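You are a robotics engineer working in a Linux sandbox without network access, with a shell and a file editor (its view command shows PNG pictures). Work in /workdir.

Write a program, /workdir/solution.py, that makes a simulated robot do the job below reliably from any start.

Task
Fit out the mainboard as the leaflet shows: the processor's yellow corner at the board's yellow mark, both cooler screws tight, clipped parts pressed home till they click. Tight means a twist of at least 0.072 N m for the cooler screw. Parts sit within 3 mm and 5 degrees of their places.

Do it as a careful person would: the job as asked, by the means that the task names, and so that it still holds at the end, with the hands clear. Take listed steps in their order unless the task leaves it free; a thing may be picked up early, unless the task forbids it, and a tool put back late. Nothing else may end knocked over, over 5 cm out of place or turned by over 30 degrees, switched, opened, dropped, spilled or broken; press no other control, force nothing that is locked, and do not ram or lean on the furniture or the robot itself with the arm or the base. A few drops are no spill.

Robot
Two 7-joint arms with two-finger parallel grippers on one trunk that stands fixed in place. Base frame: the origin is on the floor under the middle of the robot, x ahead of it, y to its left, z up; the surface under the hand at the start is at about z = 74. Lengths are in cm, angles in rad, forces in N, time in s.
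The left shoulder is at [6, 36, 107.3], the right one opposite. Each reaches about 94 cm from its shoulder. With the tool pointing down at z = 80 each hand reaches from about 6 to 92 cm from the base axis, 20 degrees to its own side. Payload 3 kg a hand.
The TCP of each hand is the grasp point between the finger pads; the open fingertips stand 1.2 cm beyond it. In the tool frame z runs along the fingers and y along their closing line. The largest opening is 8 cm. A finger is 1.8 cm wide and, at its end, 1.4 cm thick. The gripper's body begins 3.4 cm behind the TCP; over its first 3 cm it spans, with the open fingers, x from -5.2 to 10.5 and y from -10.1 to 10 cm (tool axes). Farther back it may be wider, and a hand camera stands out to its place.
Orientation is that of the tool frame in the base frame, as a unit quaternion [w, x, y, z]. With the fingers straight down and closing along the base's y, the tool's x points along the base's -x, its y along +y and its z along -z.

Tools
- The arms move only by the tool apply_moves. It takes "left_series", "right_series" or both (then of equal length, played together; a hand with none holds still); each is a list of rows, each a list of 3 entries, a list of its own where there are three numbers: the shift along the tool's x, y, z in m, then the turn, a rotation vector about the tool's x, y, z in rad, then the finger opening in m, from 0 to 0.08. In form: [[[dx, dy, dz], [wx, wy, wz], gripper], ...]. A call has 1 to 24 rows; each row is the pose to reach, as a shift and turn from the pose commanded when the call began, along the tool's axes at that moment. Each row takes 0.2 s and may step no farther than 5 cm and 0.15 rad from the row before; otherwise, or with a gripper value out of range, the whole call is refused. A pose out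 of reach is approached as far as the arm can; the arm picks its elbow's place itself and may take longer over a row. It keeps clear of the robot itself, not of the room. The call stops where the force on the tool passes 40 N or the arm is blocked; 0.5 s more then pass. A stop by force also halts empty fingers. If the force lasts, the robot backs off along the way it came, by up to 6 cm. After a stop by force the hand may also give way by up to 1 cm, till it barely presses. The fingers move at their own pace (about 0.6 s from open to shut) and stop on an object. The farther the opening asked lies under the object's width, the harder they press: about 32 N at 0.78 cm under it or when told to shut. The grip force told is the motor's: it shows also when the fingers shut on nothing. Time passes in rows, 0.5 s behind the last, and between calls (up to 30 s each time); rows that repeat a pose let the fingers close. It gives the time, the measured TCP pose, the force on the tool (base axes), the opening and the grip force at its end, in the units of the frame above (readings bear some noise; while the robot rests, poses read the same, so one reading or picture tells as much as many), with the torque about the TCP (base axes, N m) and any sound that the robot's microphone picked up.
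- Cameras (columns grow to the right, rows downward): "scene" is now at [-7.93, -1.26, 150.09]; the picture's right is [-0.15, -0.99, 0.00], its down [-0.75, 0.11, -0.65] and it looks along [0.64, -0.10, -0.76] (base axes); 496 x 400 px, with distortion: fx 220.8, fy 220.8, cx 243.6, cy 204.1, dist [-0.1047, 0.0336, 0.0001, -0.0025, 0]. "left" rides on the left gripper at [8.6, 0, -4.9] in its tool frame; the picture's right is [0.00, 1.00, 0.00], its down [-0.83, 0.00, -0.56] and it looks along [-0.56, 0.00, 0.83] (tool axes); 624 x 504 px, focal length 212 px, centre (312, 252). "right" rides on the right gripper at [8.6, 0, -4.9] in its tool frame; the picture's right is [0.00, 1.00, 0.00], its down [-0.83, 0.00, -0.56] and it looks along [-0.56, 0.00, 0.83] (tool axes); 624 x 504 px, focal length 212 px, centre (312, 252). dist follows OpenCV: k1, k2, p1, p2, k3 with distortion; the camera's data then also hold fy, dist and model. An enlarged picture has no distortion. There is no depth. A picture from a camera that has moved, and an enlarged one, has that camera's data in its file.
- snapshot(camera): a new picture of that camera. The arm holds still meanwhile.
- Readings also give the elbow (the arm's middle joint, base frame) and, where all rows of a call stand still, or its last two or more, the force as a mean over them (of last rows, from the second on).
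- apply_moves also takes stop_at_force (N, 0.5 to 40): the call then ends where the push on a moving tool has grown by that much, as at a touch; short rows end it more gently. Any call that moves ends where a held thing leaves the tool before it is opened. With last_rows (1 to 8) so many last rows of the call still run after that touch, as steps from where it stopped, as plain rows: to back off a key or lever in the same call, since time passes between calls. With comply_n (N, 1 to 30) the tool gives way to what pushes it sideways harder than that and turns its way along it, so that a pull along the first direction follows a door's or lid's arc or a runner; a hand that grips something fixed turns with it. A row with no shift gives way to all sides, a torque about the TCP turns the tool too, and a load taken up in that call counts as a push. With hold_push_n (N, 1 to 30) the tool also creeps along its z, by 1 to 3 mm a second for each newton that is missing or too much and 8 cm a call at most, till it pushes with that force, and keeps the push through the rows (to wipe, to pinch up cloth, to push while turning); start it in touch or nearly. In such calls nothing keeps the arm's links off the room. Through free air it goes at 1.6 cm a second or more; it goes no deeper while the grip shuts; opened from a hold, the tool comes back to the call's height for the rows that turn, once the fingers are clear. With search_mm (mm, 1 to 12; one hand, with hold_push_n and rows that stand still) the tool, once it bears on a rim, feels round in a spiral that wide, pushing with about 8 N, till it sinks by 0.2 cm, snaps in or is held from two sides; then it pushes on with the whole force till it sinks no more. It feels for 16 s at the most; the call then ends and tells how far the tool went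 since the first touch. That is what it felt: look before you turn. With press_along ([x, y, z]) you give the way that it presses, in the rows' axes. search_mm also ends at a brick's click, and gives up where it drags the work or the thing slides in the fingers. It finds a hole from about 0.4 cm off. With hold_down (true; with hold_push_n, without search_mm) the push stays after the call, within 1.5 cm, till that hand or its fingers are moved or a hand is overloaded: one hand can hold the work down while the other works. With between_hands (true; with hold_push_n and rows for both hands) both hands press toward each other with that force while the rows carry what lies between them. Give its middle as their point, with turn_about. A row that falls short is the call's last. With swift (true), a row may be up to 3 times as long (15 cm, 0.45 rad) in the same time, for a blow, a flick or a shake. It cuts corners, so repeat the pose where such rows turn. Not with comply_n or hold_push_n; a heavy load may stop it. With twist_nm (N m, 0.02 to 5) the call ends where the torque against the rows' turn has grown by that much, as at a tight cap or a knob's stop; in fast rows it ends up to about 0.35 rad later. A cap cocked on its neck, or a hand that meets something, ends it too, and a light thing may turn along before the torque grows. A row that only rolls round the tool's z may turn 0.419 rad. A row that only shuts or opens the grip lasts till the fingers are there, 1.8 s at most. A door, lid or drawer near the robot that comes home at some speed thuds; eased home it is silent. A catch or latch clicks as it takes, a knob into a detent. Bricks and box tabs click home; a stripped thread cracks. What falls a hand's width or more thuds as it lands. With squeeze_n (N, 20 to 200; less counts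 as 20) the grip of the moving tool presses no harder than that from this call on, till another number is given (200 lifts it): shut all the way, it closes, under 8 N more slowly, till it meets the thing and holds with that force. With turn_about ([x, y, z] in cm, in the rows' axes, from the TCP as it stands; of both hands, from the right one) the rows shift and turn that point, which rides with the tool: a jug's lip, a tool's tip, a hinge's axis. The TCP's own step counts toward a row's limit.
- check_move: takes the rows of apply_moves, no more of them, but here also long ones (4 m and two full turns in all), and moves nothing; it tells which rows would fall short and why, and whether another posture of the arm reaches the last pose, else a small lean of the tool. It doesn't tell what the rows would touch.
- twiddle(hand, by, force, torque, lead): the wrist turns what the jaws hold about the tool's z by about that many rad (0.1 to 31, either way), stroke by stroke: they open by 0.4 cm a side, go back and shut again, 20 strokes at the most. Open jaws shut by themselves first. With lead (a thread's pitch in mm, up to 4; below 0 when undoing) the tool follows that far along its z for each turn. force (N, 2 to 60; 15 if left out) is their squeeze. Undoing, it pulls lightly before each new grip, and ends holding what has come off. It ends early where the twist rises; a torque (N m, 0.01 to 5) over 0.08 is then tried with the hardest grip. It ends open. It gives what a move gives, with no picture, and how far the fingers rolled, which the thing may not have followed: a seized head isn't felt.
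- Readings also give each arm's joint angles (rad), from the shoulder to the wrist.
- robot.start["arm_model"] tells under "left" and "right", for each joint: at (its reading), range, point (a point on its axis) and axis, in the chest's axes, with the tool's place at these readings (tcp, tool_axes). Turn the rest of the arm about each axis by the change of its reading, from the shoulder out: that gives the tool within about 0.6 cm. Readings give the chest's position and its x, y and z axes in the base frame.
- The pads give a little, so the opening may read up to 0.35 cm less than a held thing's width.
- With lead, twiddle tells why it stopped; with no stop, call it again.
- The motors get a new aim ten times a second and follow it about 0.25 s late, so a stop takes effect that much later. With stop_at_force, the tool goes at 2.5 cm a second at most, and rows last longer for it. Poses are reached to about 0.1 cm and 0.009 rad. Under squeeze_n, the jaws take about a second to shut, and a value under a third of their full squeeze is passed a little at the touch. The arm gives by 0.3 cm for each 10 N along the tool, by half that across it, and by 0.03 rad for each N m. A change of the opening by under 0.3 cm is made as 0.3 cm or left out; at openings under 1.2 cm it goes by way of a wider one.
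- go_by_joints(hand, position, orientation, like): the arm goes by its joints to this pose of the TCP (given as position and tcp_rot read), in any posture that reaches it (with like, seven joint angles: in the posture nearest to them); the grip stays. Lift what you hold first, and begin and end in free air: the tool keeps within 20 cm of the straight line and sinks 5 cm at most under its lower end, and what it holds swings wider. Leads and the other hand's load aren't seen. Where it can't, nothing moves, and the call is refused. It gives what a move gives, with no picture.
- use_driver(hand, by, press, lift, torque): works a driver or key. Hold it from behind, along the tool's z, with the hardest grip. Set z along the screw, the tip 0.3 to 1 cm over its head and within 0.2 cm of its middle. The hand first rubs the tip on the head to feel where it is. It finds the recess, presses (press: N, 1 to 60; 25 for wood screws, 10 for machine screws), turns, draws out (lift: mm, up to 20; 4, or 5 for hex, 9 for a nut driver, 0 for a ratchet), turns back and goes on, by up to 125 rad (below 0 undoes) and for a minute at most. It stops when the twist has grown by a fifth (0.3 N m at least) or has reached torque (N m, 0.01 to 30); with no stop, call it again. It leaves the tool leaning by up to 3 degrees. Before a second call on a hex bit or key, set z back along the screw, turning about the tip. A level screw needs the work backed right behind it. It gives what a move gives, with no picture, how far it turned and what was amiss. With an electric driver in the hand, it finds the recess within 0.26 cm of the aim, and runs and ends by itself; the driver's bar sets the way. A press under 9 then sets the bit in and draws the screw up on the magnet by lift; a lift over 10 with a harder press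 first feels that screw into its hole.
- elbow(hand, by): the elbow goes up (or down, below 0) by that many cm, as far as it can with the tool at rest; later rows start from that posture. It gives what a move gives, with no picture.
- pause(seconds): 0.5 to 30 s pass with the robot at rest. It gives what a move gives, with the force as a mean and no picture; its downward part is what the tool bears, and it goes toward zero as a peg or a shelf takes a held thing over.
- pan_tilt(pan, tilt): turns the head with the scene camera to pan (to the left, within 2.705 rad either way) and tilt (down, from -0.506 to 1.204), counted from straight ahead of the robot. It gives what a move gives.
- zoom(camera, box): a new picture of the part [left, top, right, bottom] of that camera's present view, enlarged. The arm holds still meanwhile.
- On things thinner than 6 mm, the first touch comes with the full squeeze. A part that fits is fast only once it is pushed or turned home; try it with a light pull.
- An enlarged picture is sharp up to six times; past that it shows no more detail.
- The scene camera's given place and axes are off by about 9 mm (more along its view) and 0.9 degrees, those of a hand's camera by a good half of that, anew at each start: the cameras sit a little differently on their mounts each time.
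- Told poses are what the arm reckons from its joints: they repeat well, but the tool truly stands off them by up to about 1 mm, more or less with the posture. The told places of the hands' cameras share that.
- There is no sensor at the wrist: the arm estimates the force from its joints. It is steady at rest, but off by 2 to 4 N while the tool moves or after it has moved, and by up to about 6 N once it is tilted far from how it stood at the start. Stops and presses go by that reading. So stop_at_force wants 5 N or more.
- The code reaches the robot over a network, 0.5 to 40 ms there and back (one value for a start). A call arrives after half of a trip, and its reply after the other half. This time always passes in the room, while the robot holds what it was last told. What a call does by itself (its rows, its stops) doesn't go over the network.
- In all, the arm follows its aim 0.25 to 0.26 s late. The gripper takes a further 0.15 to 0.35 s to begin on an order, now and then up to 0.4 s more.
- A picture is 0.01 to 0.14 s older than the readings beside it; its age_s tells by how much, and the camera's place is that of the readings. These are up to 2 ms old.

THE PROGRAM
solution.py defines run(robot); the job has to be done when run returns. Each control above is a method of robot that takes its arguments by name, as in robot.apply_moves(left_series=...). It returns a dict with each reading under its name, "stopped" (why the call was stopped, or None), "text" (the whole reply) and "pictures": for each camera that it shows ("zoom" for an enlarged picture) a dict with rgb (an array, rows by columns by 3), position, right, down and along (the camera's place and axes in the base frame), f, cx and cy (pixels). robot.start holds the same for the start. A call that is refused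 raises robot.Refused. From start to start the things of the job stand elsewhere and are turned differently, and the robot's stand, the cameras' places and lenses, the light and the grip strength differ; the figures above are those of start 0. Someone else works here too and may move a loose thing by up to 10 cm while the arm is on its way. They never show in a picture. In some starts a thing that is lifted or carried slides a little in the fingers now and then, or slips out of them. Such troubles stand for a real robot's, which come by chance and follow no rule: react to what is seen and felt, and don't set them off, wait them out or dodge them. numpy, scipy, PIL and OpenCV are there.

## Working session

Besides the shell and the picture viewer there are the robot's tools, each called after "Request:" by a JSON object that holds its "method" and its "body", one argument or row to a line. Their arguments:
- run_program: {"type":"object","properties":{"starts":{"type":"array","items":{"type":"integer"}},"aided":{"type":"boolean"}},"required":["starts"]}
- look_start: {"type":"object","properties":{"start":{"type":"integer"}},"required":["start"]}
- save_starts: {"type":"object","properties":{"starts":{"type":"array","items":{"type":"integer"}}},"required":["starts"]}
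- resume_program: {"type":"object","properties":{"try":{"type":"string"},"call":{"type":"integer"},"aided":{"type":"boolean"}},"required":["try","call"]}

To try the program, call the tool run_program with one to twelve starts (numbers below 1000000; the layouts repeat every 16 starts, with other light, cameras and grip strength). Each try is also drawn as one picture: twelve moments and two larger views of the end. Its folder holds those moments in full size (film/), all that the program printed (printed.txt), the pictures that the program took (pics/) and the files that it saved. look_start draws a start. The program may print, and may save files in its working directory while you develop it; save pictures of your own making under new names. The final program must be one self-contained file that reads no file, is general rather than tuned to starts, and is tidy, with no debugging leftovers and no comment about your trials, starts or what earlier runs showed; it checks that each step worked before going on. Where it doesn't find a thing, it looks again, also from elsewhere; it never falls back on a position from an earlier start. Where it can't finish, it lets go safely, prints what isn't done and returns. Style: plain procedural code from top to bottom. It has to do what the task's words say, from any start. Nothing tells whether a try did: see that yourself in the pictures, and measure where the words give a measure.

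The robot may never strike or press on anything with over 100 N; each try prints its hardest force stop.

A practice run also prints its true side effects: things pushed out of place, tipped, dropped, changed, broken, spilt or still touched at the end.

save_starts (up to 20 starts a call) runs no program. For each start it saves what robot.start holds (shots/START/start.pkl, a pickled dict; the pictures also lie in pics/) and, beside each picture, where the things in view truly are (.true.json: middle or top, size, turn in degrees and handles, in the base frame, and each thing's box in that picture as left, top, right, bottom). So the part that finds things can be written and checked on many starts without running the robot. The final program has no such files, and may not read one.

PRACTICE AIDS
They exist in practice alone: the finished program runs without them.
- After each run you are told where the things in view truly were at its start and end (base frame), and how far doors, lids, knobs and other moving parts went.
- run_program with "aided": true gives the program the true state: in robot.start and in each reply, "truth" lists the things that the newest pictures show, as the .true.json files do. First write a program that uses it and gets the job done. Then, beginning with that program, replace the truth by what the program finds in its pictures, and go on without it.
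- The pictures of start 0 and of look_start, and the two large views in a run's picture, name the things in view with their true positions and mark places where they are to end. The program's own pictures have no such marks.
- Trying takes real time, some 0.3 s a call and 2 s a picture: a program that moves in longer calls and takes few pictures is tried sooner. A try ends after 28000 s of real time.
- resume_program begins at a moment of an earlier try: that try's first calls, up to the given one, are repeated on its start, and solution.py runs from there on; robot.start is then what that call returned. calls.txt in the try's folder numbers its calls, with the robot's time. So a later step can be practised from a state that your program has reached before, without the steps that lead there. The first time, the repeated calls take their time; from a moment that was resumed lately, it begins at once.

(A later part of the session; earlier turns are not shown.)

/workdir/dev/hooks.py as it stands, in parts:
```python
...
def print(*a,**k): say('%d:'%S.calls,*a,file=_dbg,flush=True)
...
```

View /tmp/a.png

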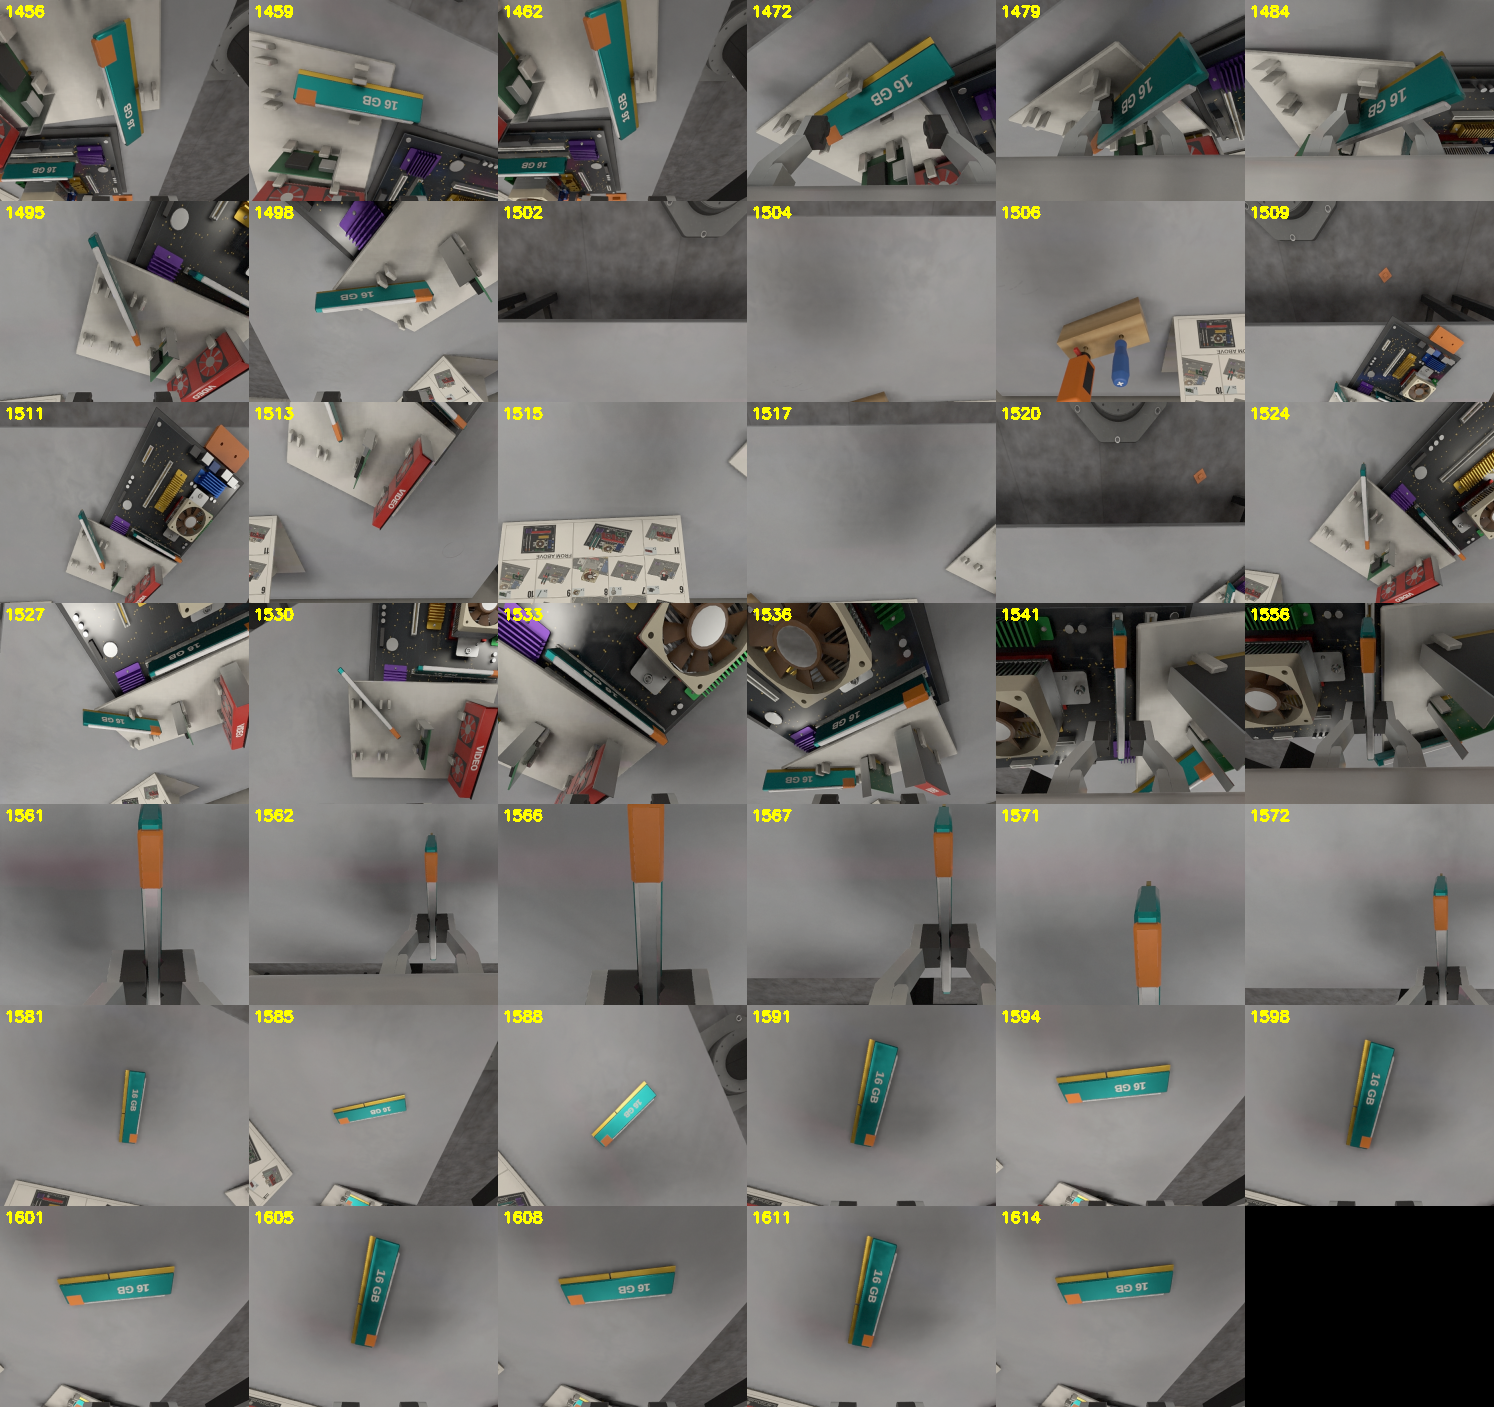

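```bash
cd /workdir && cat src/g_plan.py
```

```text
# ---------------------------------------------------------------- planning

EASY_REACH = 78  # from a shoulder, with the fingers nearly upright


def from_above(cost, yaw, span, x, y, tips, top):
    """Grasps (cost, pose, width) with the fingertips at the height tips, upright and leaning."""
    result = []
    for lean in np.radians([0, -12, 12, -24, 24, -36, 36, -48, 48]):
        depth = top - tips
        corner = (1.2 * np.sin(lean) - 0.9 * np.cos(lean) * np.sign(lean)) * max(1 - depth / 1.8, 0)
        corner *= min(1, 0.9 * abs(np.tan(lean)) / depth)  # a shallow grasp is made with the pad's lower corner
        pose = shift(-corner, 0, tips + 1.2 * np.cos(lean) + 0.9 * abs(np.sin(lean))) @ spin([0, -lean, 0]) @ DOWN
        result.append((cost + 8 * lean ** 2 + abs(lean), flat(x, y, 0, yaw) @ pose, span))
    return result


def seen_from(frame, grasps):
    return [(cost, frame @ pose, span) for cost, pose, span in grasps]


def holds_from(grasps, rolls=(0,), play=0.8):
    """The grasps, either way round, with the tool's pose and the fingers' width both shut and open.

    To a thin thing, the open fingers may come rolled about its x by some degrees; shutting them turns it square.
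    """
    table = [(cost + abs(roll) / 9, pose @ turn("z", flip), span, span - 0.4, span + play + abs(roll) / 18,
              shift(*pose[:3, 3]) @ turn("x", roll) @ shift(*-pose[:3, 3]) @ pose @ turn("z", flip), roll == 0)
             for cost, pose, span in grasps for flip in (0, 180) for roll in rolls if span < 3 or not roll]
    return SimpleNamespace(**dict(zip(("cost", "grasp", "span", "least", "opening", "reach", "square"),
                                      map(np.array, zip(*table)))))


def hold_of(holds, k):
    return SimpleNamespace(**{key: values[k] for key, values in vars(holds).items()})


def part(seat, ways, entry, home, grasps, clips=True, **options):
    """A part: its seat on the board, in how many ways it fits there, how far above the seat it may first
    meet something, under which height it has found its way in, and how it can be held."""
    return SimpleNamespace(seats=np.array([flat(*seat, 360 * k / ways) for k in range(ways)]), entry=entry,
                           home=home, clips=clips, holds=holds_from(grasps, **options))


SCREW_LYING = inverse(POSTURES["screw"][0]) @ shift(z=TABLE)
SCREW_GRASPS = (
    [(abs(lean) / 15 + 0.3 * abs(x), shift(z=1.17) @ turn("y", lean) @ shift(x, 0, 0.95) @ DOWN, 0.9)
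     for lean in (0, -10, 10, -20, 20) for x in (0, -0.45, 0.45) if x * lean <= 0]
    + [(0, SCREW_LYING @ shift(-0.22, 0, 1.28) @ DOWN, 0.45)]
    + seen_from(SCREW_LYING, from_above(1, 0, 0.9, 1.13, 0, 0.08, 0.8)))
VIDEO_GRASPS = (
    [grasp for x in (0.3, -1.3) for grasp in from_above(abs(x), 0, 2.1, x, -0.975, 4.1, 6.33)]
    + [grasp for x, bottom in ((7.4, 0.54), (-3.1, 0)) for grasp in seen_from(
        turn("x", -90), from_above(0, 0, 6.33 - bottom, x, -(6.33 + bottom) / 2, -1.1, 0.9))]
    + seen_from(turn("x", 90), from_above(0, 0, 5.5, 7.4, 3.5, 0.4, 1.93)))
MEMORY_GRASPS = [grasp for y in (0, -2.5, 2.5) for grasp in from_above(abs(y), 90, 0.62, 0, y, 1.9, 3.45)]
NETWORK_GRASPS = [grasp for x in (0.3, -1.3, 1.8) for grasp in from_above(abs(x - 0.3), 0, 0.76, x, -0.3, 3.2, 5)]
PARTS = {  # in the leaflet's order
    "processor": part((-1.4, 4, 0.3), 1, 0.3, 0.13, from_above(0, 0, 3.15, 0, 0, 0.2, 0.44)
                      + from_above(0.3, 90, 3.15, 0, 0, 0.2, 0.44), clips=False, play=0.4),
    "frame": part((-1.4, 4, 0), 4, 0.75, 0.18, from_above(0, 0, 5.78, 0, 0, 0.2, 0.7)
                  + from_above(0, 90, 5.78, 0, 0, 0.2, 0.7), clips=False),
    "low sink": part((-1.4, 8.8, 0.14), 2, 0.75, 0.4, from_above(0, 0, 1.6, 0, 0, 0.75, 1.5)
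                     + from_above(3, 90, 4.8, 0, 0, 0.8, 1.5)),
    "tall sink": part((-8.6, 4.4, 0.14), 2, 0.75, 0.4, from_above(0, 0, 4.6, 0, 0, 1.0, 2.2)
                      + from_above(1, 90, 2.2, 0, 0, 0.7, 2.2)),
    "drive sink": part((-3.6, -1.4, 0.14), 2, 0.75, 0.4, from_above(0, 0, 2.2, 0, 0, 0.64, 1)
                       + from_above(3, 90, 6, 0, 0, 0.45, 1)),
    "chipset sink": part((8, -6.8, 0.14), 2, 0.75, 0.4, from_above(0, 0, 3.6, 0, 0, 0.25, 1.2)
                         + from_above(0.5, 0, 3.6, 0, 0, 0.66, 1.2) + from_above(3, 90, 2.6, 0, 0, 0.45, 1.2)),
    "cooler": part((-1.4, 4, 0.74), 2, 0.95, 0.25, from_above(0, 0, 5.8, 0, 0, 1.3, 3)
                   + from_above(2, 90, 5.8, 0, 0, 1.4, 3), clips=False),
    "screw 1": part((3.3, 4, 0.82), 48, 0.55, 0.25, SCREW_GRASPS, clips=False),
    "screw 2": part((-6.1, 4, 0.82), 48, 0.55, 0.25, SCREW_GRASPS, clips=False),
    "fan": part((-1.4, 4, 3.74), 4, 0.6, 0.35, from_above(0, 0, 6, 0, 0, 0.25, 1.5)
                + from_above(0, 90, 6, 0, 0, 0.25, 1.5)),
    "memory 1": part((6.6, 2.8, 0.19), 1, 0.6, 0.37, MEMORY_GRASPS),
    "memory 2": part((9, 2.8, 0.19), 1, 0.6, 0.37, MEMORY_GRASPS),
    "network card": part((-6.35, -8.8, 0.15), 1, 0.6, 0.37, NETWORK_GRASPS),
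    "video card": part((-3.2, -4.4, 0.15), 1, 0.8, 0.45, VIDEO_GRASPS, rolls=(0, -11, 11, -20, 20, -28, 28)),
}
DRIVER_HOLDS = holds_from(from_above(0, 90, 4.2, 0, 0, 18.2, 21.7) + from_above(1, 0, 4.2, 0, 0, 18.2, 21.7), play=1.6)


def pinched(points, pose, spare):
    """The range in the tool's y of the points that lie between the pads, taken as larger by spare."""
    x, y, z = apply(inverse(pose), points).T
    y = y[(np.abs(x) < 0.9 + spare) & (np.abs(z - 0.3) < 0.9 + spare)]
    return np.array([y.min(), y.max()]) if len(y) else np.zeros(2)


def bite(points, pose):
    """How far within the rims of both pads the thing is touched."""
    x, y, z = apply(inverse(pose), points).T
    depth = 0.9 - np.maximum(np.abs(x), np.abs(z - 0.3))
    y, depth = y[depth > 0], depth[depth > 0]
    return min(depth[y < y.min() + 0.05].max(), depth[y > y.max() - 0.05].max())


def makeshift_holds(name, play=0.8, askew=False):
    """Holds for a thing that has fallen anyhow: from above, closing along one of its own axes.

    Askew, they close in any direction, and the thing may turn in the fingers as they shut.
    """
    model, vertical, grasps = model_of(name), S.things[name][2, :3], []
    ways, skin = np.eye(3)[np.abs(vertical) < 0.55], np.vstack([model.face, model.edge])
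    if name == "network card":  # its chips leave no room for a fingertip
        skin = np.vstack([skin, skin[(np.abs(skin[:, 1]) < 0.1) & (skin[:, 2] > 0.56)] - [0, 0.6, 0]])
    for across in [(turn("z", yaw) @ S.things[name])[0, :3] for yaw in range(0, 180, 15)] if askew else ways:
        frame, up = np.eye(4), unit(vertical - across * (vertical @ across))
        frame[:3, :3] = np.column_stack([np.cross(across, up), across, up])
        frame[:3, 3] = model.middle
        points = apply(inverse(frame), skin)
        step = min(model.radius / 3, 1.1)
        count = int((points[:, 0].max() + 0.5) / step)
        for x in step * np.arange(-count, count + 1):
            top = points[np.abs(points[:, 0] - x) < 0.9, 2].max(initial=-np.inf)
            for tips in {max(points[:, 2].min() + 0.1, top - depth) for depth in (0.32, 0.5, 1, 1.7)[not askew:]}:
                for cost, pose, _ in from_above(abs(x) / 3, 0, 0, x, 0, tips, top) if top > tips + 0.2 else []:
                    inner, outer = pinched(points, pose, -0.1), pinched(points, pose, 0.1)
                    if 0.3 < np.ptp(inner) and np.ptp(outer) < 7.2 and (askew or np.ptp(outer) < np.ptp(inner) + 0.1):
                        span = outer if askew else inner
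                        cost += 0.6 / (top - tips) + (0 if askew else 0.2 / max(bite(points, pose), 0.15) ** 2)
                        grasps.append((cost, frame @ pose @ shift(y=span.mean()), np.ptp(span)))
    if not grasps:
        raise NoWay(f"the {name} offers no hold")
    holds = holds_from(grasps, play=play)
    holds.least *= not askew
    return holds


def hand_gaps(poses, openings, others, floor=TABLE):
    """The least gap to the others of the hand at each pose with each opening, and on its way in."""
    least = np.zeros(len(poses))
    for opening in np.unique(openings):
        these = openings == opening
        least[these] = np.minimum(*(gaps(poses[these] @ shift(z=-back), hand_boxes(opening), others, floor)
                                    for back in (0, 1.5)))
    return least


def strain(hand, poses, openings, others, rise=3.5, slack=0.0):
    """How awkward each pose is for the hand, which also has to rise from it; infinite where it cannot.

    With slack, the hand may seem to overlap the others by that much.
    """
    costs = np.full(len(poses), np.inf)
    gap = hand_gaps(poses, openings, others) + slack
    fine = np.flatnonzero(gap > 0.03)
    if len(fine):
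        angles, room = postures(hand, poses[fine])
        room = np.minimum(room, postures(hand, raised(poses[fine], rise))[1])
        gap = np.minimum.reduce([gap[fine], arm_gaps(hand, angles) + 0.5,
                                 hand_gaps(raised(poses[fine], 1.5), openings[fine], others) + slack])
        costs[fine] = np.where(np.minimum(room, gap) > 0.03, 0.12 / room.clip(0.03) + 0.1 / gap.clip(0.03), np.inf)
    return costs


def easiest(hand, places, grasps, openings, others, rise=3.5, slack=0.0):
    """For each grasp, the least strain with the thing at one of the places, and that place."""
    poses = (np.asarray(places)[:, None] @ grasps).reshape(-1, 4, 4)
    table = strain(hand, poses, np.tile(openings, len(places)), others, rise, slack).reshape(len(places), -1)
    return table.min(0), np.asarray(places)[table.argmin(0)]


def hold_costs(name, holds):
    """The costs of the holds; infinite where the gripper's body would touch the thing."""
    poses, halves = hand_boxes(8)
    clear = gaps(holds.grasp, (poses[6:], halves[6:]), model_of(name).boxes, -np.inf) > 0.15
    return np.where(clear, holds.cost, np.inf)


def seat_costs(name, hand, holds):
    """The strain of seating the part with this hand in each of the holds."""
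    return easiest(hand, S.things["board"] @ PARTS[name].seats, holds.grasp, holds.span + 0.4, obstacles(name))[0]


def meetings(name, giver, given, taken):
    """Low poses of the part in free air where the one hand can hold it so and the other take it so."""
    down, across = unit(given[:3, 2] + taken[:3, 2]), unit(taken[:3, 2] - given[:3, 2]) * side_of(giver)
    level = np.eye(4)
    level[:3, :3] = np.cross(down, across), across, -down
    level = level @ shift(*-(given[:3, 3] + taken[:3, 3]) / 2)
    poses = np.array([flat(x, y, z, yaw) @ turn("y", lean) @ level for x in (42, 52, 62) for y in (-24, -12, 0, 12, 24)
                      for z in (79, 83, 88, 94) for yaw in (0, -30, 30) for lean in (0, -20)])
    others = obstacles(name)
    costs = np.where(gaps(poses, model_of(name).boxes, others) > 2, (poses @ given)[:, 2, 3] / 10, np.inf)
    under = np.array([shift(*apply(pose, model_of(name).middle)[:2], TABLE + 2) for pose in poses])
    costs += gaps(under, (np.eye(4)[None], np.array([[6, 6, 2]])), others, -np.inf) < 0  # bare table is the safest
    costs += np.maximum(S.table_edge + 14 - under[:, 0, 3], 0) / 5
    for hand, grasp in ((giver, given), (other_hand(giver), taken)):
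        fine = np.flatnonzero(np.isfinite(costs) & (gaps(poses @ grasp, hand_boxes(8), others) > 1.5))
        if not len(fine):
            return []
        angles, room = postures(hand, poses[fine] @ grasp)
        room = np.minimum(room, postures(hand, poses[fine] @ grasp @ shift(z=-8))[1])
        more = np.full(len(poses), np.inf)
        more[fine] = np.where((room > 0.2) & (arm_gaps(hand, angles) > 1), 0.5 / room.clip(0.2), np.inf)
        costs += more
    return poses[np.argsort(costs)[:min(6, np.isfinite(costs).sum())]]


def taking_costs(name, taker):
    """The costs of the part's holds for a hand that is to take it over and seat it."""
    holds = PARTS[name].holds
    return np.where(holds.square, hold_costs(name, holds) + seat_costs(name, taker, holds), np.inf)


def handovers(name, giver, given, span, costs, slack=0.0):
    """The ways in which the other hand can take the part over, as its hold and the part's pose."""
    holds = PARTS[name].holds
    gap = hand_gaps(holds.grasp, holds.opening, placed(hand_boxes(span + 0.5), given), -np.inf) + slack
    askew = np.abs(holds.grasp[:, :3, 2] @ given[:3, 2]) < 0.95
    costs = np.where((gap > 0.05) & askew, costs + 0.1 / gap.clip(0.05), np.inf)
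    for k in np.argsort(costs)[:min(4, np.isfinite(costs).sum())]:
        for pose in meetings(name, giver, given, holds.grasp[k]):
            yield hold_of(holds, k), pose


def free_spots(name, lying=None):
    """Poses at which the thing could lie on the bare table, as usual or in the given postures."""
    model = model_of(name)
    places = [shift(x, y) for x in np.arange(S.table_edge + model.radius + 3, 70, 3) for y in range(-48, 49, 3)]
    room = (shift(z=TABLE + 2)[None], np.array([[model.radius + 2.5] * 2 + [1]]))
    costs = [max(np.linalg.norm(place[:2, 3] - shoulder(hand)[:2]) for hand in HANDS) - 2 * gap
             + 0.25 * np.linalg.norm(place[:2, 3] - middle_of(name)[:2]) if gap > 0 else np.inf
             for place, gap in zip(places, gaps(places, room, obstacles(name), -np.inf))]
    chosen = []
    for k in np.argsort(costs)[:np.isfinite(costs).sum()]:
        if len(chosen) < 4 and all(np.linalg.norm(places[k] - other) > 7 for other in chosen):
            chosen.append(places[k])
    return [place @ turn("z", yaw) @ shift(*-apply(pose, model.middle)[:2]) @ pose for place in chosen
            for yaw in range(0, 360, 45) for pose in lying or ON_TABLE.get(name.rstrip(" 12"), [shift(z=TABLE)])]


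def fingertips(pose, span):
    return apply(pose, [[0, -span / 2, 1.2], [0, span / 2, 1.2]])


def staleness(name, tips):
    """How often the thing has been tried with the fingertips at about these places."""
    distances = [min(np.abs(tips - old.tips).max(), np.abs(tips - old.tips[::-1]).max())
                 for old in S.tried.get(name, [])]
    return np.exp(-np.square(distances)).sum()


def picks_of(name, holds, rise=3.5, slack=0.0):
    """The ways to take the thing up, the easiest first; those that have been tried before cost more."""
    pose, picks = S.things[name], []
    standing = name in SCREWS and abs(pose[2, 2]) > 0.9
    alike = [pose @ turn("z", yaw) for yaw in (range(0, 360, 30) if standing else [0])]
    for hand in HANDS:
        costs, poses = easiest(hand, alike, holds.reach, holds.opening, obstacles(name), rise, slack)
        costs += hold_costs(name, holds)
        fine = np.flatnonzero(np.isfinite(costs))
        shut = hand_gaps(poses[fine] @ holds.reach[fine], holds.span[fine], obstacles(name), -np.inf)
        for k in fine[shut > -0.1 - slack]:  # else the fingers would pinch a neighbour too
            tips = fingertips(poses[k] @ holds.reach[k], holds.span[k])
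            picks.append(SimpleNamespace(cost=costs[k] + 1.2 * staleness(name, tips), hand=hand, number=k,
                                         pose=poses[k], hold=hold_of(holds, k), tips=tips))
    return sorted(picks, key=lambda plan: plan.cost)


def cheapest(picks, more):
    """The best pick, given what each hold costs each hand later on, and its cost; None if there is none."""
    costs = [plan.cost + more[plan.hand][plan.number] for plan in picks] + [np.inf]
    return picks[np.argmin(costs)] if min(costs) < np.inf else None, min(costs)


def pick_to_pass(name, picks):
    """The easiest pick after which the other hand can take the part over and seat it."""
    costs = {hand: taking_costs(name, other_hand(hand)) for hand in HANDS}
    for plan in picks[:400]:
        for _ in handovers(name, plan.hand, plan.hold.grasp, plan.hold.span, costs[plan.hand]):
            return plan
    return None


def pick_to_lay(name, picks):
    """The easiest pick after which the part can be laid on the table the right way up."""
    spots = free_spots(name)
    for plan in [plan for plan in picks if spots and (spots[0] @ plan.hold.grasp)[2, 2] < -0.5][:24]:
        if easiest(plan.hand, spots, plan.hold.grasp[None], [plan.hold.span + 0.6], obstacles(name))[0][0] < np.inf:
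            return plan
    return None


def plan_hold(name, holds, laid, slack=0.0):
    """How to pick the part up in one of the holds, to "seat" it or to "lay" it down in a handier way.

    It is laid down where there is no other way, or, unless that has been done before, only an awkward one.
    """
    picks = picks_of(name, holds, slack=slack)
    direct, cost = cheapest(picks, {hand: seat_costs(name, hand, holds) for hand in HANDS})
    print("plan", name, slack, len(picks), round(float(cost), 1))  #dbg
    aside = pick_to_lay(name, picks) if cost > 6 else None
    if laid or name in CARDS + SCREWS or not aside:
        plan = direct or pick_to_pass(name, picks)
        if plan:
            return plan, "seat"
    if aside:
        return aside, "lay"
    raise NoWay(f"no hand can take the {name}")


def plan_free(name, play, slack):
    """How to pick a hemmed-in part up anyhow, so as to put it down on the bare table."""
    for plan in picks_of(name, makeshift_holds(name, play, askew=True), slack=slack):
        print("plan askew", name, play, round(float(plan.cost), 1))  #dbg
        return plan, "free"
    raise NoWay(f"no hand can take the {name}")


def plan_touch(name, point, step):
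    """How to set the shut fingers on top of the thing over a point, and move them by a step."""
    model = model_of(name)
    skin = apply(S.things[name], np.vstack([model.face, model.edge]))
    top = skin[np.linalg.norm((skin - point)[:, :2], axis=1) < 1.2, 2].max(initial=0)
    touches = np.array([touch for yaw in range(0, 360, 30)
                        for _, touch, _ in from_above(0, yaw, 0, *point[:2], top, top + 0.05)[:7]])
    table = [sum(strain(hand, ends, np.zeros(len(touches)), obstacles(name)) for ends in (touches, step @ touches))
             + 20 * (1 + touches[:, 2, 2]) for hand in HANDS]
    if not np.isfinite(table).any():
        raise NoWay(f"no hand can get at the top of the {name}")
    side, k = np.unravel_index(np.argmin(table), (2, len(touches)))
    print("plan touch", name, step[:2, 3], round(top, 2), np.min(table).round(1))  #dbg
    return SimpleNamespace(hand=HANDS[side], touch=touches[k], step=step, tips=fingertips(touches[k], 0))


def plan_drag(name):
    """How to slide a part that lies flat away from the things round it, or, by its near rim, closer by."""
    model, pose, others, middle = model_of(name), S.things[name], obstacles(name), middle_of(name)
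    outline = apply(pose, model.edge)
    if middle[2] > TABLE + 2:
        raise NoWay(f"the {name} does not lie flat")
    steps = np.array([flat(0, 0, 0, yaw) @ shift(length) @ turn("z", -yaw) for yaw in range(0, 360, 20)
                      for length in np.arange(0, 12, 0.5)])
    gap = gaps(steps @ pose, model.cores, others, -np.inf).reshape(18, -1)
    room = gaps(steps @ shift(*middle[:2]) @ resting(name, pose), model.cores, others, -np.inf)
    passable = np.minimum.accumulate(gap, 1).ravel() > min(gap[0, 0], 0) - 0.1
    inside = outline[:, 0].min() + steps[:, 0, 3] > min(S.table_edge + 3, outline[:, 0].min())
    far = np.maximum(remoteness(middle + steps[:, :3, 3]) - EASY_REACH, 0)
    better = (room > max(room[0], 0) + 0.6) | (room > 0.6) & (far < far[0] - 3)
    costs = np.linalg.norm(steps[:, :2, 3], axis=1) / 8 - room.clip(None, 2.8) + far / 2
    costs[~(passable & inside & better)] = np.inf
    rim = outline[np.where(outline[:, 2] > middle[2], remoteness(outline), np.inf).argmin()]
    point = rim + 0.7 * unit((middle - rim) * [1, 1, 0]) if far[0] > 3 else middle
    for step in steps[np.argsort(costs)[:min(8, np.isfinite(costs).sum())]]:
        try:
            return plan_touch(name, point, step), "drag"
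        except NoWay:
            continue
    raise NoWay(f"the {name} cannot be slid clear")


def plan_pick(name, laid):
    """How to get at the part, and what for. A method that has failed where the part now lies comes last."""
    loose, far = seat_taken(name, S.things[name]) is None, remoteness(middle_of(name)[None])[0] > EASY_REACH + 3
    methods = [(not loose, lambda: (plan_touch(name, S.things[name][:3, 3], shift()), "press")),
               (True, lambda: plan_hold(name, PARTS[name].holds, laid)),
               (loose and far, lambda: plan_drag(name)),
               (True, lambda: plan_hold(name, makeshift_holds(name), laid)),
               (loose and not far, lambda: plan_drag(name)),
               (True, lambda: plan_hold(name, makeshift_holds(name, 0.4), laid, 0.15)),
               (loose, lambda: plan_free(name, 0.7, 0)),
               (loose, lambda: plan_free(name, 0.4, 0.15)),
               (loose, lambda: plan_free(name, 0.3, 0.35))]
    failed = [old.method for old in S.tried.get(name, []) if np.linalg.norm(old.middle - middle_of(name)) < 1.5]
    usable = [k for k, (suits, _) in enumerate(methods) if suits]
    for k in sorted(usable, key=lambda k: max(failed.count(k) - (k == 1), 0)):
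        try:
            plan, purpose = methods[k][1]()
        except NoWay:
            continue
        S.tried.setdefault(name, []).append(SimpleNamespace(method=k, tips=plan.tips, middle=middle_of(name)))
        return plan, purpose
    raise Trouble(f"no hand can take the {name}")


def plan_driver():
    """How to pick the driver up so that it reaches both screws and its stand."""
    stops = [S.things["board"] @ PARTS[name].seats[::4] @ shift(z=1) for name in SCREWS]
    stops.append(driver_places(range(0, 360, 30)))
    for makeshift in (False, True):
        holds = makeshift_holds("driver") if makeshift else DRIVER_HOLDS
        more = {hand: sum(easiest(hand, places, holds.grasp, holds.span, obstacles("driver"))[0]
                          for places in stops) for hand in HANDS}
        plan, cost = cheapest(picks_of("driver", holds, 8), more)
        print("plan driver", makeshift, cost)  #dbg
        if plan:
            S.tried.setdefault("driver", []).append(plan)
            return plan
    raise Trouble("no hand can bring the driver to the screws")


def driver_places(yaws):
    """The driver's pose in its stand, turned by each of these angles."""
    return np.array([S.things["stand"] @ S.in_stand @ turn("z", yaw) for yaw in yaws])
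```

```bash
cd /workdir && python3 - <<'EOF'
import cv2,numpy as np,json
ims=[]
for n in (736,750,767,1252,1472,1479):
    im=cv2.imread(f'runs/058_start350/pics/{n}_zoom.png');im=(255*(im/255.)**.75).astype(np.uint8);cv2.putText(im,str(n),(4,16),0,.5,(0,255,255),2);ims.append(im)
    print(n,open(f'runs/058_start350/pics/{n}_zoom.json').read())
cv2.imwrite('/tmp/a.png',cv2.resize(np.vstack([np.hstack(ims[:3]),np.hstack(ims[3:])]),None,fx=.85,fy=.85,interpolation=cv2.INTER_AREA))
EOF
cat src/f_locate.py
```

```text
736 {"position": [49.05, -31.81, 92.35], "right": [-0.0855, 0.9963, 0.0022], "down": [0.8266, 0.0697, 0.5586], "along": [0.5564, 0.0495, -0.8294], "f": 405.1, "cx": 313.9, "cy": 370.4, "age_s": 0.127}
750 {"position": [45.57, -28.37, 83.56], "right": [-0.0014, 1.0, 0.0031], "down": [0.8268, -0.0007, 0.5625], "along": [0.5625, 0.0033, -0.8268], "f": 328.5, "cx": 393.3, "cy": 169.2, "age_s": 0.107}
767 {"position": [45.7, -28.21, 85.36], "right": [-0.0061, 1.0, -0.0032], "down": [0.829, 0.0069, 0.5592], "along": [0.5592, 0.0008, -0.829], "f": 306.4, "cx": 397.2, "cy": 140.1, "age_s": 0.106}
1252 {"position": [45.44, -13.73, 84.05], "right": [0.4998, 0.8661, 0.0022], "down": [0.717, -0.4151, 0.56], "along": [0.4861, -0.2783, -0.8284], "f": 370.9, "cx": 353.1, "cy": 189.1, "age_s": 0.095}
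1472 {"position": [45.12, -16.35, 83.91], "right": [0.4995, 0.8663, -0.0035], "down": [0.7173, -0.4114, 0.5623], "along": [0.4856, -0.2834, -0.8269], "f": 371.3, "cx": 331.2, "cy": 187.2, "age_s": 0.105}
1479 {"position": [45.0, -16.31, 84.94], "right": [0.5039, 0.8637, 0.0059], "down": [0.7108, -0.4185, 0.5654], "along": [0.4908, -0.2807, -0.8248], "f": 329.1, "cx": 329.1, "cy": 144.2, "age_s": 0.105}


def in_sight(name, view, pose):
    """Whether enough of a thing in this pose would show in the picture to tell."""
    model, eye = model_of(name), camera(view)[:3, 3]
    points = apply(pose, model.edge[visible_edges(model, apply(inverse(pose), eye), model.cores)])
    return covered(points, eye, joined(fingers_in(view), obstacles(name, "holder"))).mean() < 0.65


def clear_match(name):
    """The share of its edges that shows a thing to be where it was fitted."""
    return 0.58 if name in SCREWS + CARDS + ("driver",) else 0.72


def yellow_corner(view, pose, match):
    """The processor's pose, turned so that the yellow corner is at its -x, -y; a poor match if that does not show."""
    image = cv2.GaussianBlur(view.rgb.astype(np.float32), (0, 0), 2) * S.balance[view.hand]
    poses = [pose @ turn("z", 90 * k) for k in range(4)]
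    red, green, blue = image[cells(image, project(view, [apply(p, [-1.25, -1.25, 0.44]) for p in poses]))].T
    yellow = (np.minimum(red, green) - blue) / (red + 10)
    print("yellow", yellow)  #dbg
    return poses[yellow.argmax()], match if yellow.max() > np.sort(yellow)[-2] + 0.15 else min(match, 0.4)


def shows_top(name, view, pose):
    """Whether the picture shows the grey label on the fan's hub, or the seams at the frame's corners."""
    if name == "fan":
        image = cv2.GaussianBlur(view.rgb.astype(np.float32), (0, 0), 3) * S.balance[view.hand]
        red, _, blue = image[cells(image, project(view, apply(pose, [0, 0, 1.4])))]
        print("hub", (red - blue) / (red + 10))  #dbg
        return red - blue < 0.33 * (red + 10)
    across, along = np.meshgrid(np.linspace(2.45, 2.8, 12), np.linspace(2.245, 2.485, 13))
    image, seams = np.log(cv2.GaussianBlur(view.rgb[..., 0].astype(np.float32), (0, 0), 0.6) + 5), np.zeros(2)
    for quarter in range(4):
        for side in (-1, 1):
            points = apply(pose @ turn("z", 90 * quarter), np.dstack([side * across, along, 0 * along + 0.7]))
            profile = cv2.remap(image, np.float32(project(view, points) - 0.5), None, cv2.INTER_LINEAR).mean(1)
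            seams[quarter % 2] += (np.minimum(profile[:-6], profile[6:]) - profile[3:-3]).max() / 4
    print("seams", seams)  #dbg
    return seams.max() > 0.025


def right_side(name, views, pose):
    """The pose of the fan or the frame, whose two sides have one shape, with its top where that shows."""
    sides = [pose, pose @ shift(z=2 * model_of(name).middle[2]) @ turn("x", 180)]
    facing = np.array([[unit(apply(inverse(side), camera(view)[:3, 3]))[2] for side in sides] for view in views])
    view, side = np.unravel_index(facing.argmax(), facing.shape)
    return sides[side if shows_top(name, views[view], sides[side]) else 1 - side]


def put(name, pose):
    """Notes where a thing is. The board takes the parts on it along."""
    if name in SCREWS and abs(pose[2, 2]) < 0.9:
        pose = pose @ turn("z", np.degrees(np.arctan2(-pose[2, 1], -pose[2, 0])))  # its x points down
    S.things[name] = pose
    if name == "board":
        S.things.update({part: pose @ seat for part, seat in S.seats.items()})


def levelled(pose):
    return flat(*pose[:3, 3], heading(pose))


def inspect(name, pose, level=True):
    """Looks from close by whether the thing is near this pose. Gives the pose that fits best and its match.

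    If the thing is thought to rest level, one picture may do.
    """
    model = model_of(name)
    target, views, found, match = apply(pose, model.middle), [], pose, 0
    if name == "board":
        match = match_dots(look_at(target, 20, 9), pose, 2.5)
        return (levelled(match[0]), 1) if match else (pose, 0)
    for around, lean, freedom in ((0, 0, LEVEL if level else FREE), (-70, 20, FREE)):
        try:
            views.append(look_at(target, 11 + model.radius, 1.2 * model.radius + 2, around, lean,
                                 name=name if name in SCREWS else None))
        except NoWay:
            break
        guess = pose
        if name in SCREWS and not level:
            guess = search_fallen(name, [open_round(name, view, target) for view in views], target, 1, found)[0]
        elif name in SCREWS and pose[2, 2] < 0.9:
            guess = [*search(name, blanked(views, known(name)), target, 2.5)[0], pose][0]
        found, match = fit(name, views, guess, 0.1 if name in SCREWS else 0.4, freedom)
        keep(name, views[-1], pose=found)  #dbg
        print("inspect", name, show(pose), show(found), round(match, 2), likeness(name, views, found[None], 0.05))  #dbg
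        if name in SCREWS + CARDS:
            ends = np.array([found, found @ turn("z", 180)][:1 + name.startswith("memory")])  # told by its orange end
            scores = likeness(name, views, ends, 0.05)
            found, match = ends[scores.argmax()], min(match, scores.max() + 0.05 * (name in CARDS))
        if name == "processor" and found[2, 2] > 0.3:
            found, match = yellow_corner(views[-1], found, match)
        may_lean = not level or name == "video card" or name in CARDS and S.tried.get(name)
        if match < 0.25 or match > clear_match(name) and not may_lean:
            break
    if name in ("fan", "frame") and name in S.lost and views:
        found = right_side(name, views, found)
    return found, match - (0 if level else misfit(name, found[None], relief(name))[0])


def candidates(name, views, near, radius):
    """The poses near a point at which the views suggest the thing to rest as usual, the likeliest first."""
    if name not in SCREWS:
        carriers = {"processor": "rest", "driver": "stand"}.get(name, "holder" if name in CARDS else None)
        poses, scores = search(name, blanked(views, known(name, carriers)), near, radius, count=128)
        return list(poses[scores > 0.55])
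    lying = [shift(*place[:2]) @ shift(-0.65) @ POSTURES["screw"][0] for place in specks(views)]
    standing = [S.things["block"] @ shift(x, 0, 0.8) for x in (-1.8, 1.8)]
    return [pose for pose in lying[:3] + standing + lying[3:10] if np.linalg.norm(pose[:2, 3] - near[:2]) < radius]


def near_seats(name, near, radius):
    """The poses near a point in which the part would lie if it had fallen onto a seat for its kind."""
    seats = [S.things["board"] @ PARTS[other].seats[0] for other in PARTS if other[:-1] == name[:-1]]
    return [raised(seat, 0.2 * PARTS[name].clips) for seat in seats if np.linalg.norm(seat[:2, 3] - near[:2]) < radius]


def is_other(name, pose):
    """Whether this is where the other thing of the same kind is."""
    return any(np.linalg.norm(apply(pose, model_of(name).middle) - middle_of(other)) < 1.2
               for other in known(name) if other[:-1] == name[:-1])


def rejections(name, pose):
    """How often a close look has failed to show the thing at this place and with this side up."""
    middle = model_of(name).middle
    return sum(np.linalg.norm(apply(pose - old, middle)) < 1 and np.abs(pose - old)[2, :3].max() < 0.4
               for other, old in S.rejected if other == name)


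def look_for(name, views, near, radius, last):
    """Inspects the places that the views suggest. Gives the best pose and its match."""
    poses, best = candidates(name, views, near, radius), (None, 0)
    usual, scores = len(poses), 2 - 0.01 * np.arange(len(poses))
    if last is not None and name != "board":
        poses += near_seats(name, near, radius)
        usual = len(poses)
        poses += list(search_fallen(name, views, near, radius, last)[:6])
        scores = likeness(name, views, np.array(poses), 0.04 * model_of(name).radius)
        scores[:usual] += 0.1 if name in S.tried and name not in SCREWS else 0.3
    left = [k for k, pose in enumerate(poses) if (k < usual or scores[k] > 0.25) and not is_other(name, pose)]
    for _ in range(min(len(left), 8 if name in SCREWS else 5)):
        k = max(left, key=lambda k: scores[k] - 0.15 * rejections(name, poses[k]))
        left.remove(k)
        S.things[name] = poses[k]
        found, match = inspect(name, poses[k], k < usual)
        del S.things[name]
        if match > best[1] and not is_other(name, found):
            best = found, match
        if best[1] > max(clear_match(name), 0.68):
            break
        S.rejected.append((name, poses[k]))
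    return best


def look_round(point, radius):
    """Views from up to three sides of all that lies round a point."""
    views, turned = [], S.random.uniform(-20, 20)
    for around, lean in ((0, 0), (-70, 20), (-40, -20)):
        try:
            views.append(look_at(point, 16 + radius, radius, turned + around, lean))
            keep("wide", views[-1])  #dbg
        except NoWay:
            continue
    return views


def board_changes():
    """New views of the board, with all wiped out that looks as it did before the screws were fetched."""
    views = []
    for old in S.before:
        travel(old.hand, old.tool)
        view = photograph(old.hand, middle_of("board") + [0, 0, 2], 14)
        view.open = changed(old, view)
        keep("changes", view, old=_plain(old))  #dbg
        views.append(view)
    return views


def rests_as_usual(name):
    """Whether the thing is thought to rest as it would if it had not fallen."""
    pose = S.things[name]
    if name in SCREWS:
        return pose[2, 2] > 0.98 or abs(pose[2, 2] - 0.26) < 0.1 and pose[2, 3] < TABLE + 0.3
    return pose[2, 2] > 0.999 or name in CARDS and name not in S.tried


def locate(name):
    """Measures where a thing is. If it is not where it was, looks round that place and then everywhere."""
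    if name in S.things:
        pose, match = inspect(name, S.things[name], rests_as_usual(name))
        if match > clear_match(name):
            return put(name, pose)
        S.lost[name] = S.things.pop(name)
        S.rejected.append((name, S.lost[name]))
        renew_stock()
    last, size = S.lost.get(name), model_of(name).radius
    near = middle_of("block") if last is None else np.append(apply(last, model_of(name).middle)[:2], TABLE + 1)
    wiped = ["board", *S.seats] if name in SCREWS else []  # there, much looks like a screw
    searches = [(30, board_changes)] * (name in SCREWS)
    searches += [(10 + size, lambda: blanked(look_round(near, 10 + size), wiped))]
    for radius, look in searches * (last is not None) + [(100, lambda: blanked(renew_stock(), wiped))]:
        pose, match = look_for(name, look(), near, radius, last)
        if match > 0.85 * clear_match(name):
            S.lost.pop(name, None)
            return put(name, pose)
    raise Trouble(f"the {name} is not to be seen")


def prepare():
    """Finds all things, and how the cameras sit on the hands."""
    S.things = {}
    views = survey()
    balance_white(views)
    S.table_edge = table_edge(views)
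    boards = search("board", blanked(views, []))[0]
    if not len(boards):
        raise Trouble("the board is not to be seen")
    S.things["board"] = boards[0]
    take_stock(views)
    S.things = {"board": find_board_and_mounts(S.things["board"])}
    take_stock(views)
    checkpoint("stock")  #dbg
    for pose in candidates(SCREWS[0], views, middle_of("block"), 35):
        missing = [name for name in SCREWS if name not in S.things]
        if missing and not is_other(missing[0], pose):
            pose, match = inspect(missing[0], pose)
            if match > clear_match(missing[0]) and not is_other(missing[0], pose):
                put(missing[0], pose)
```

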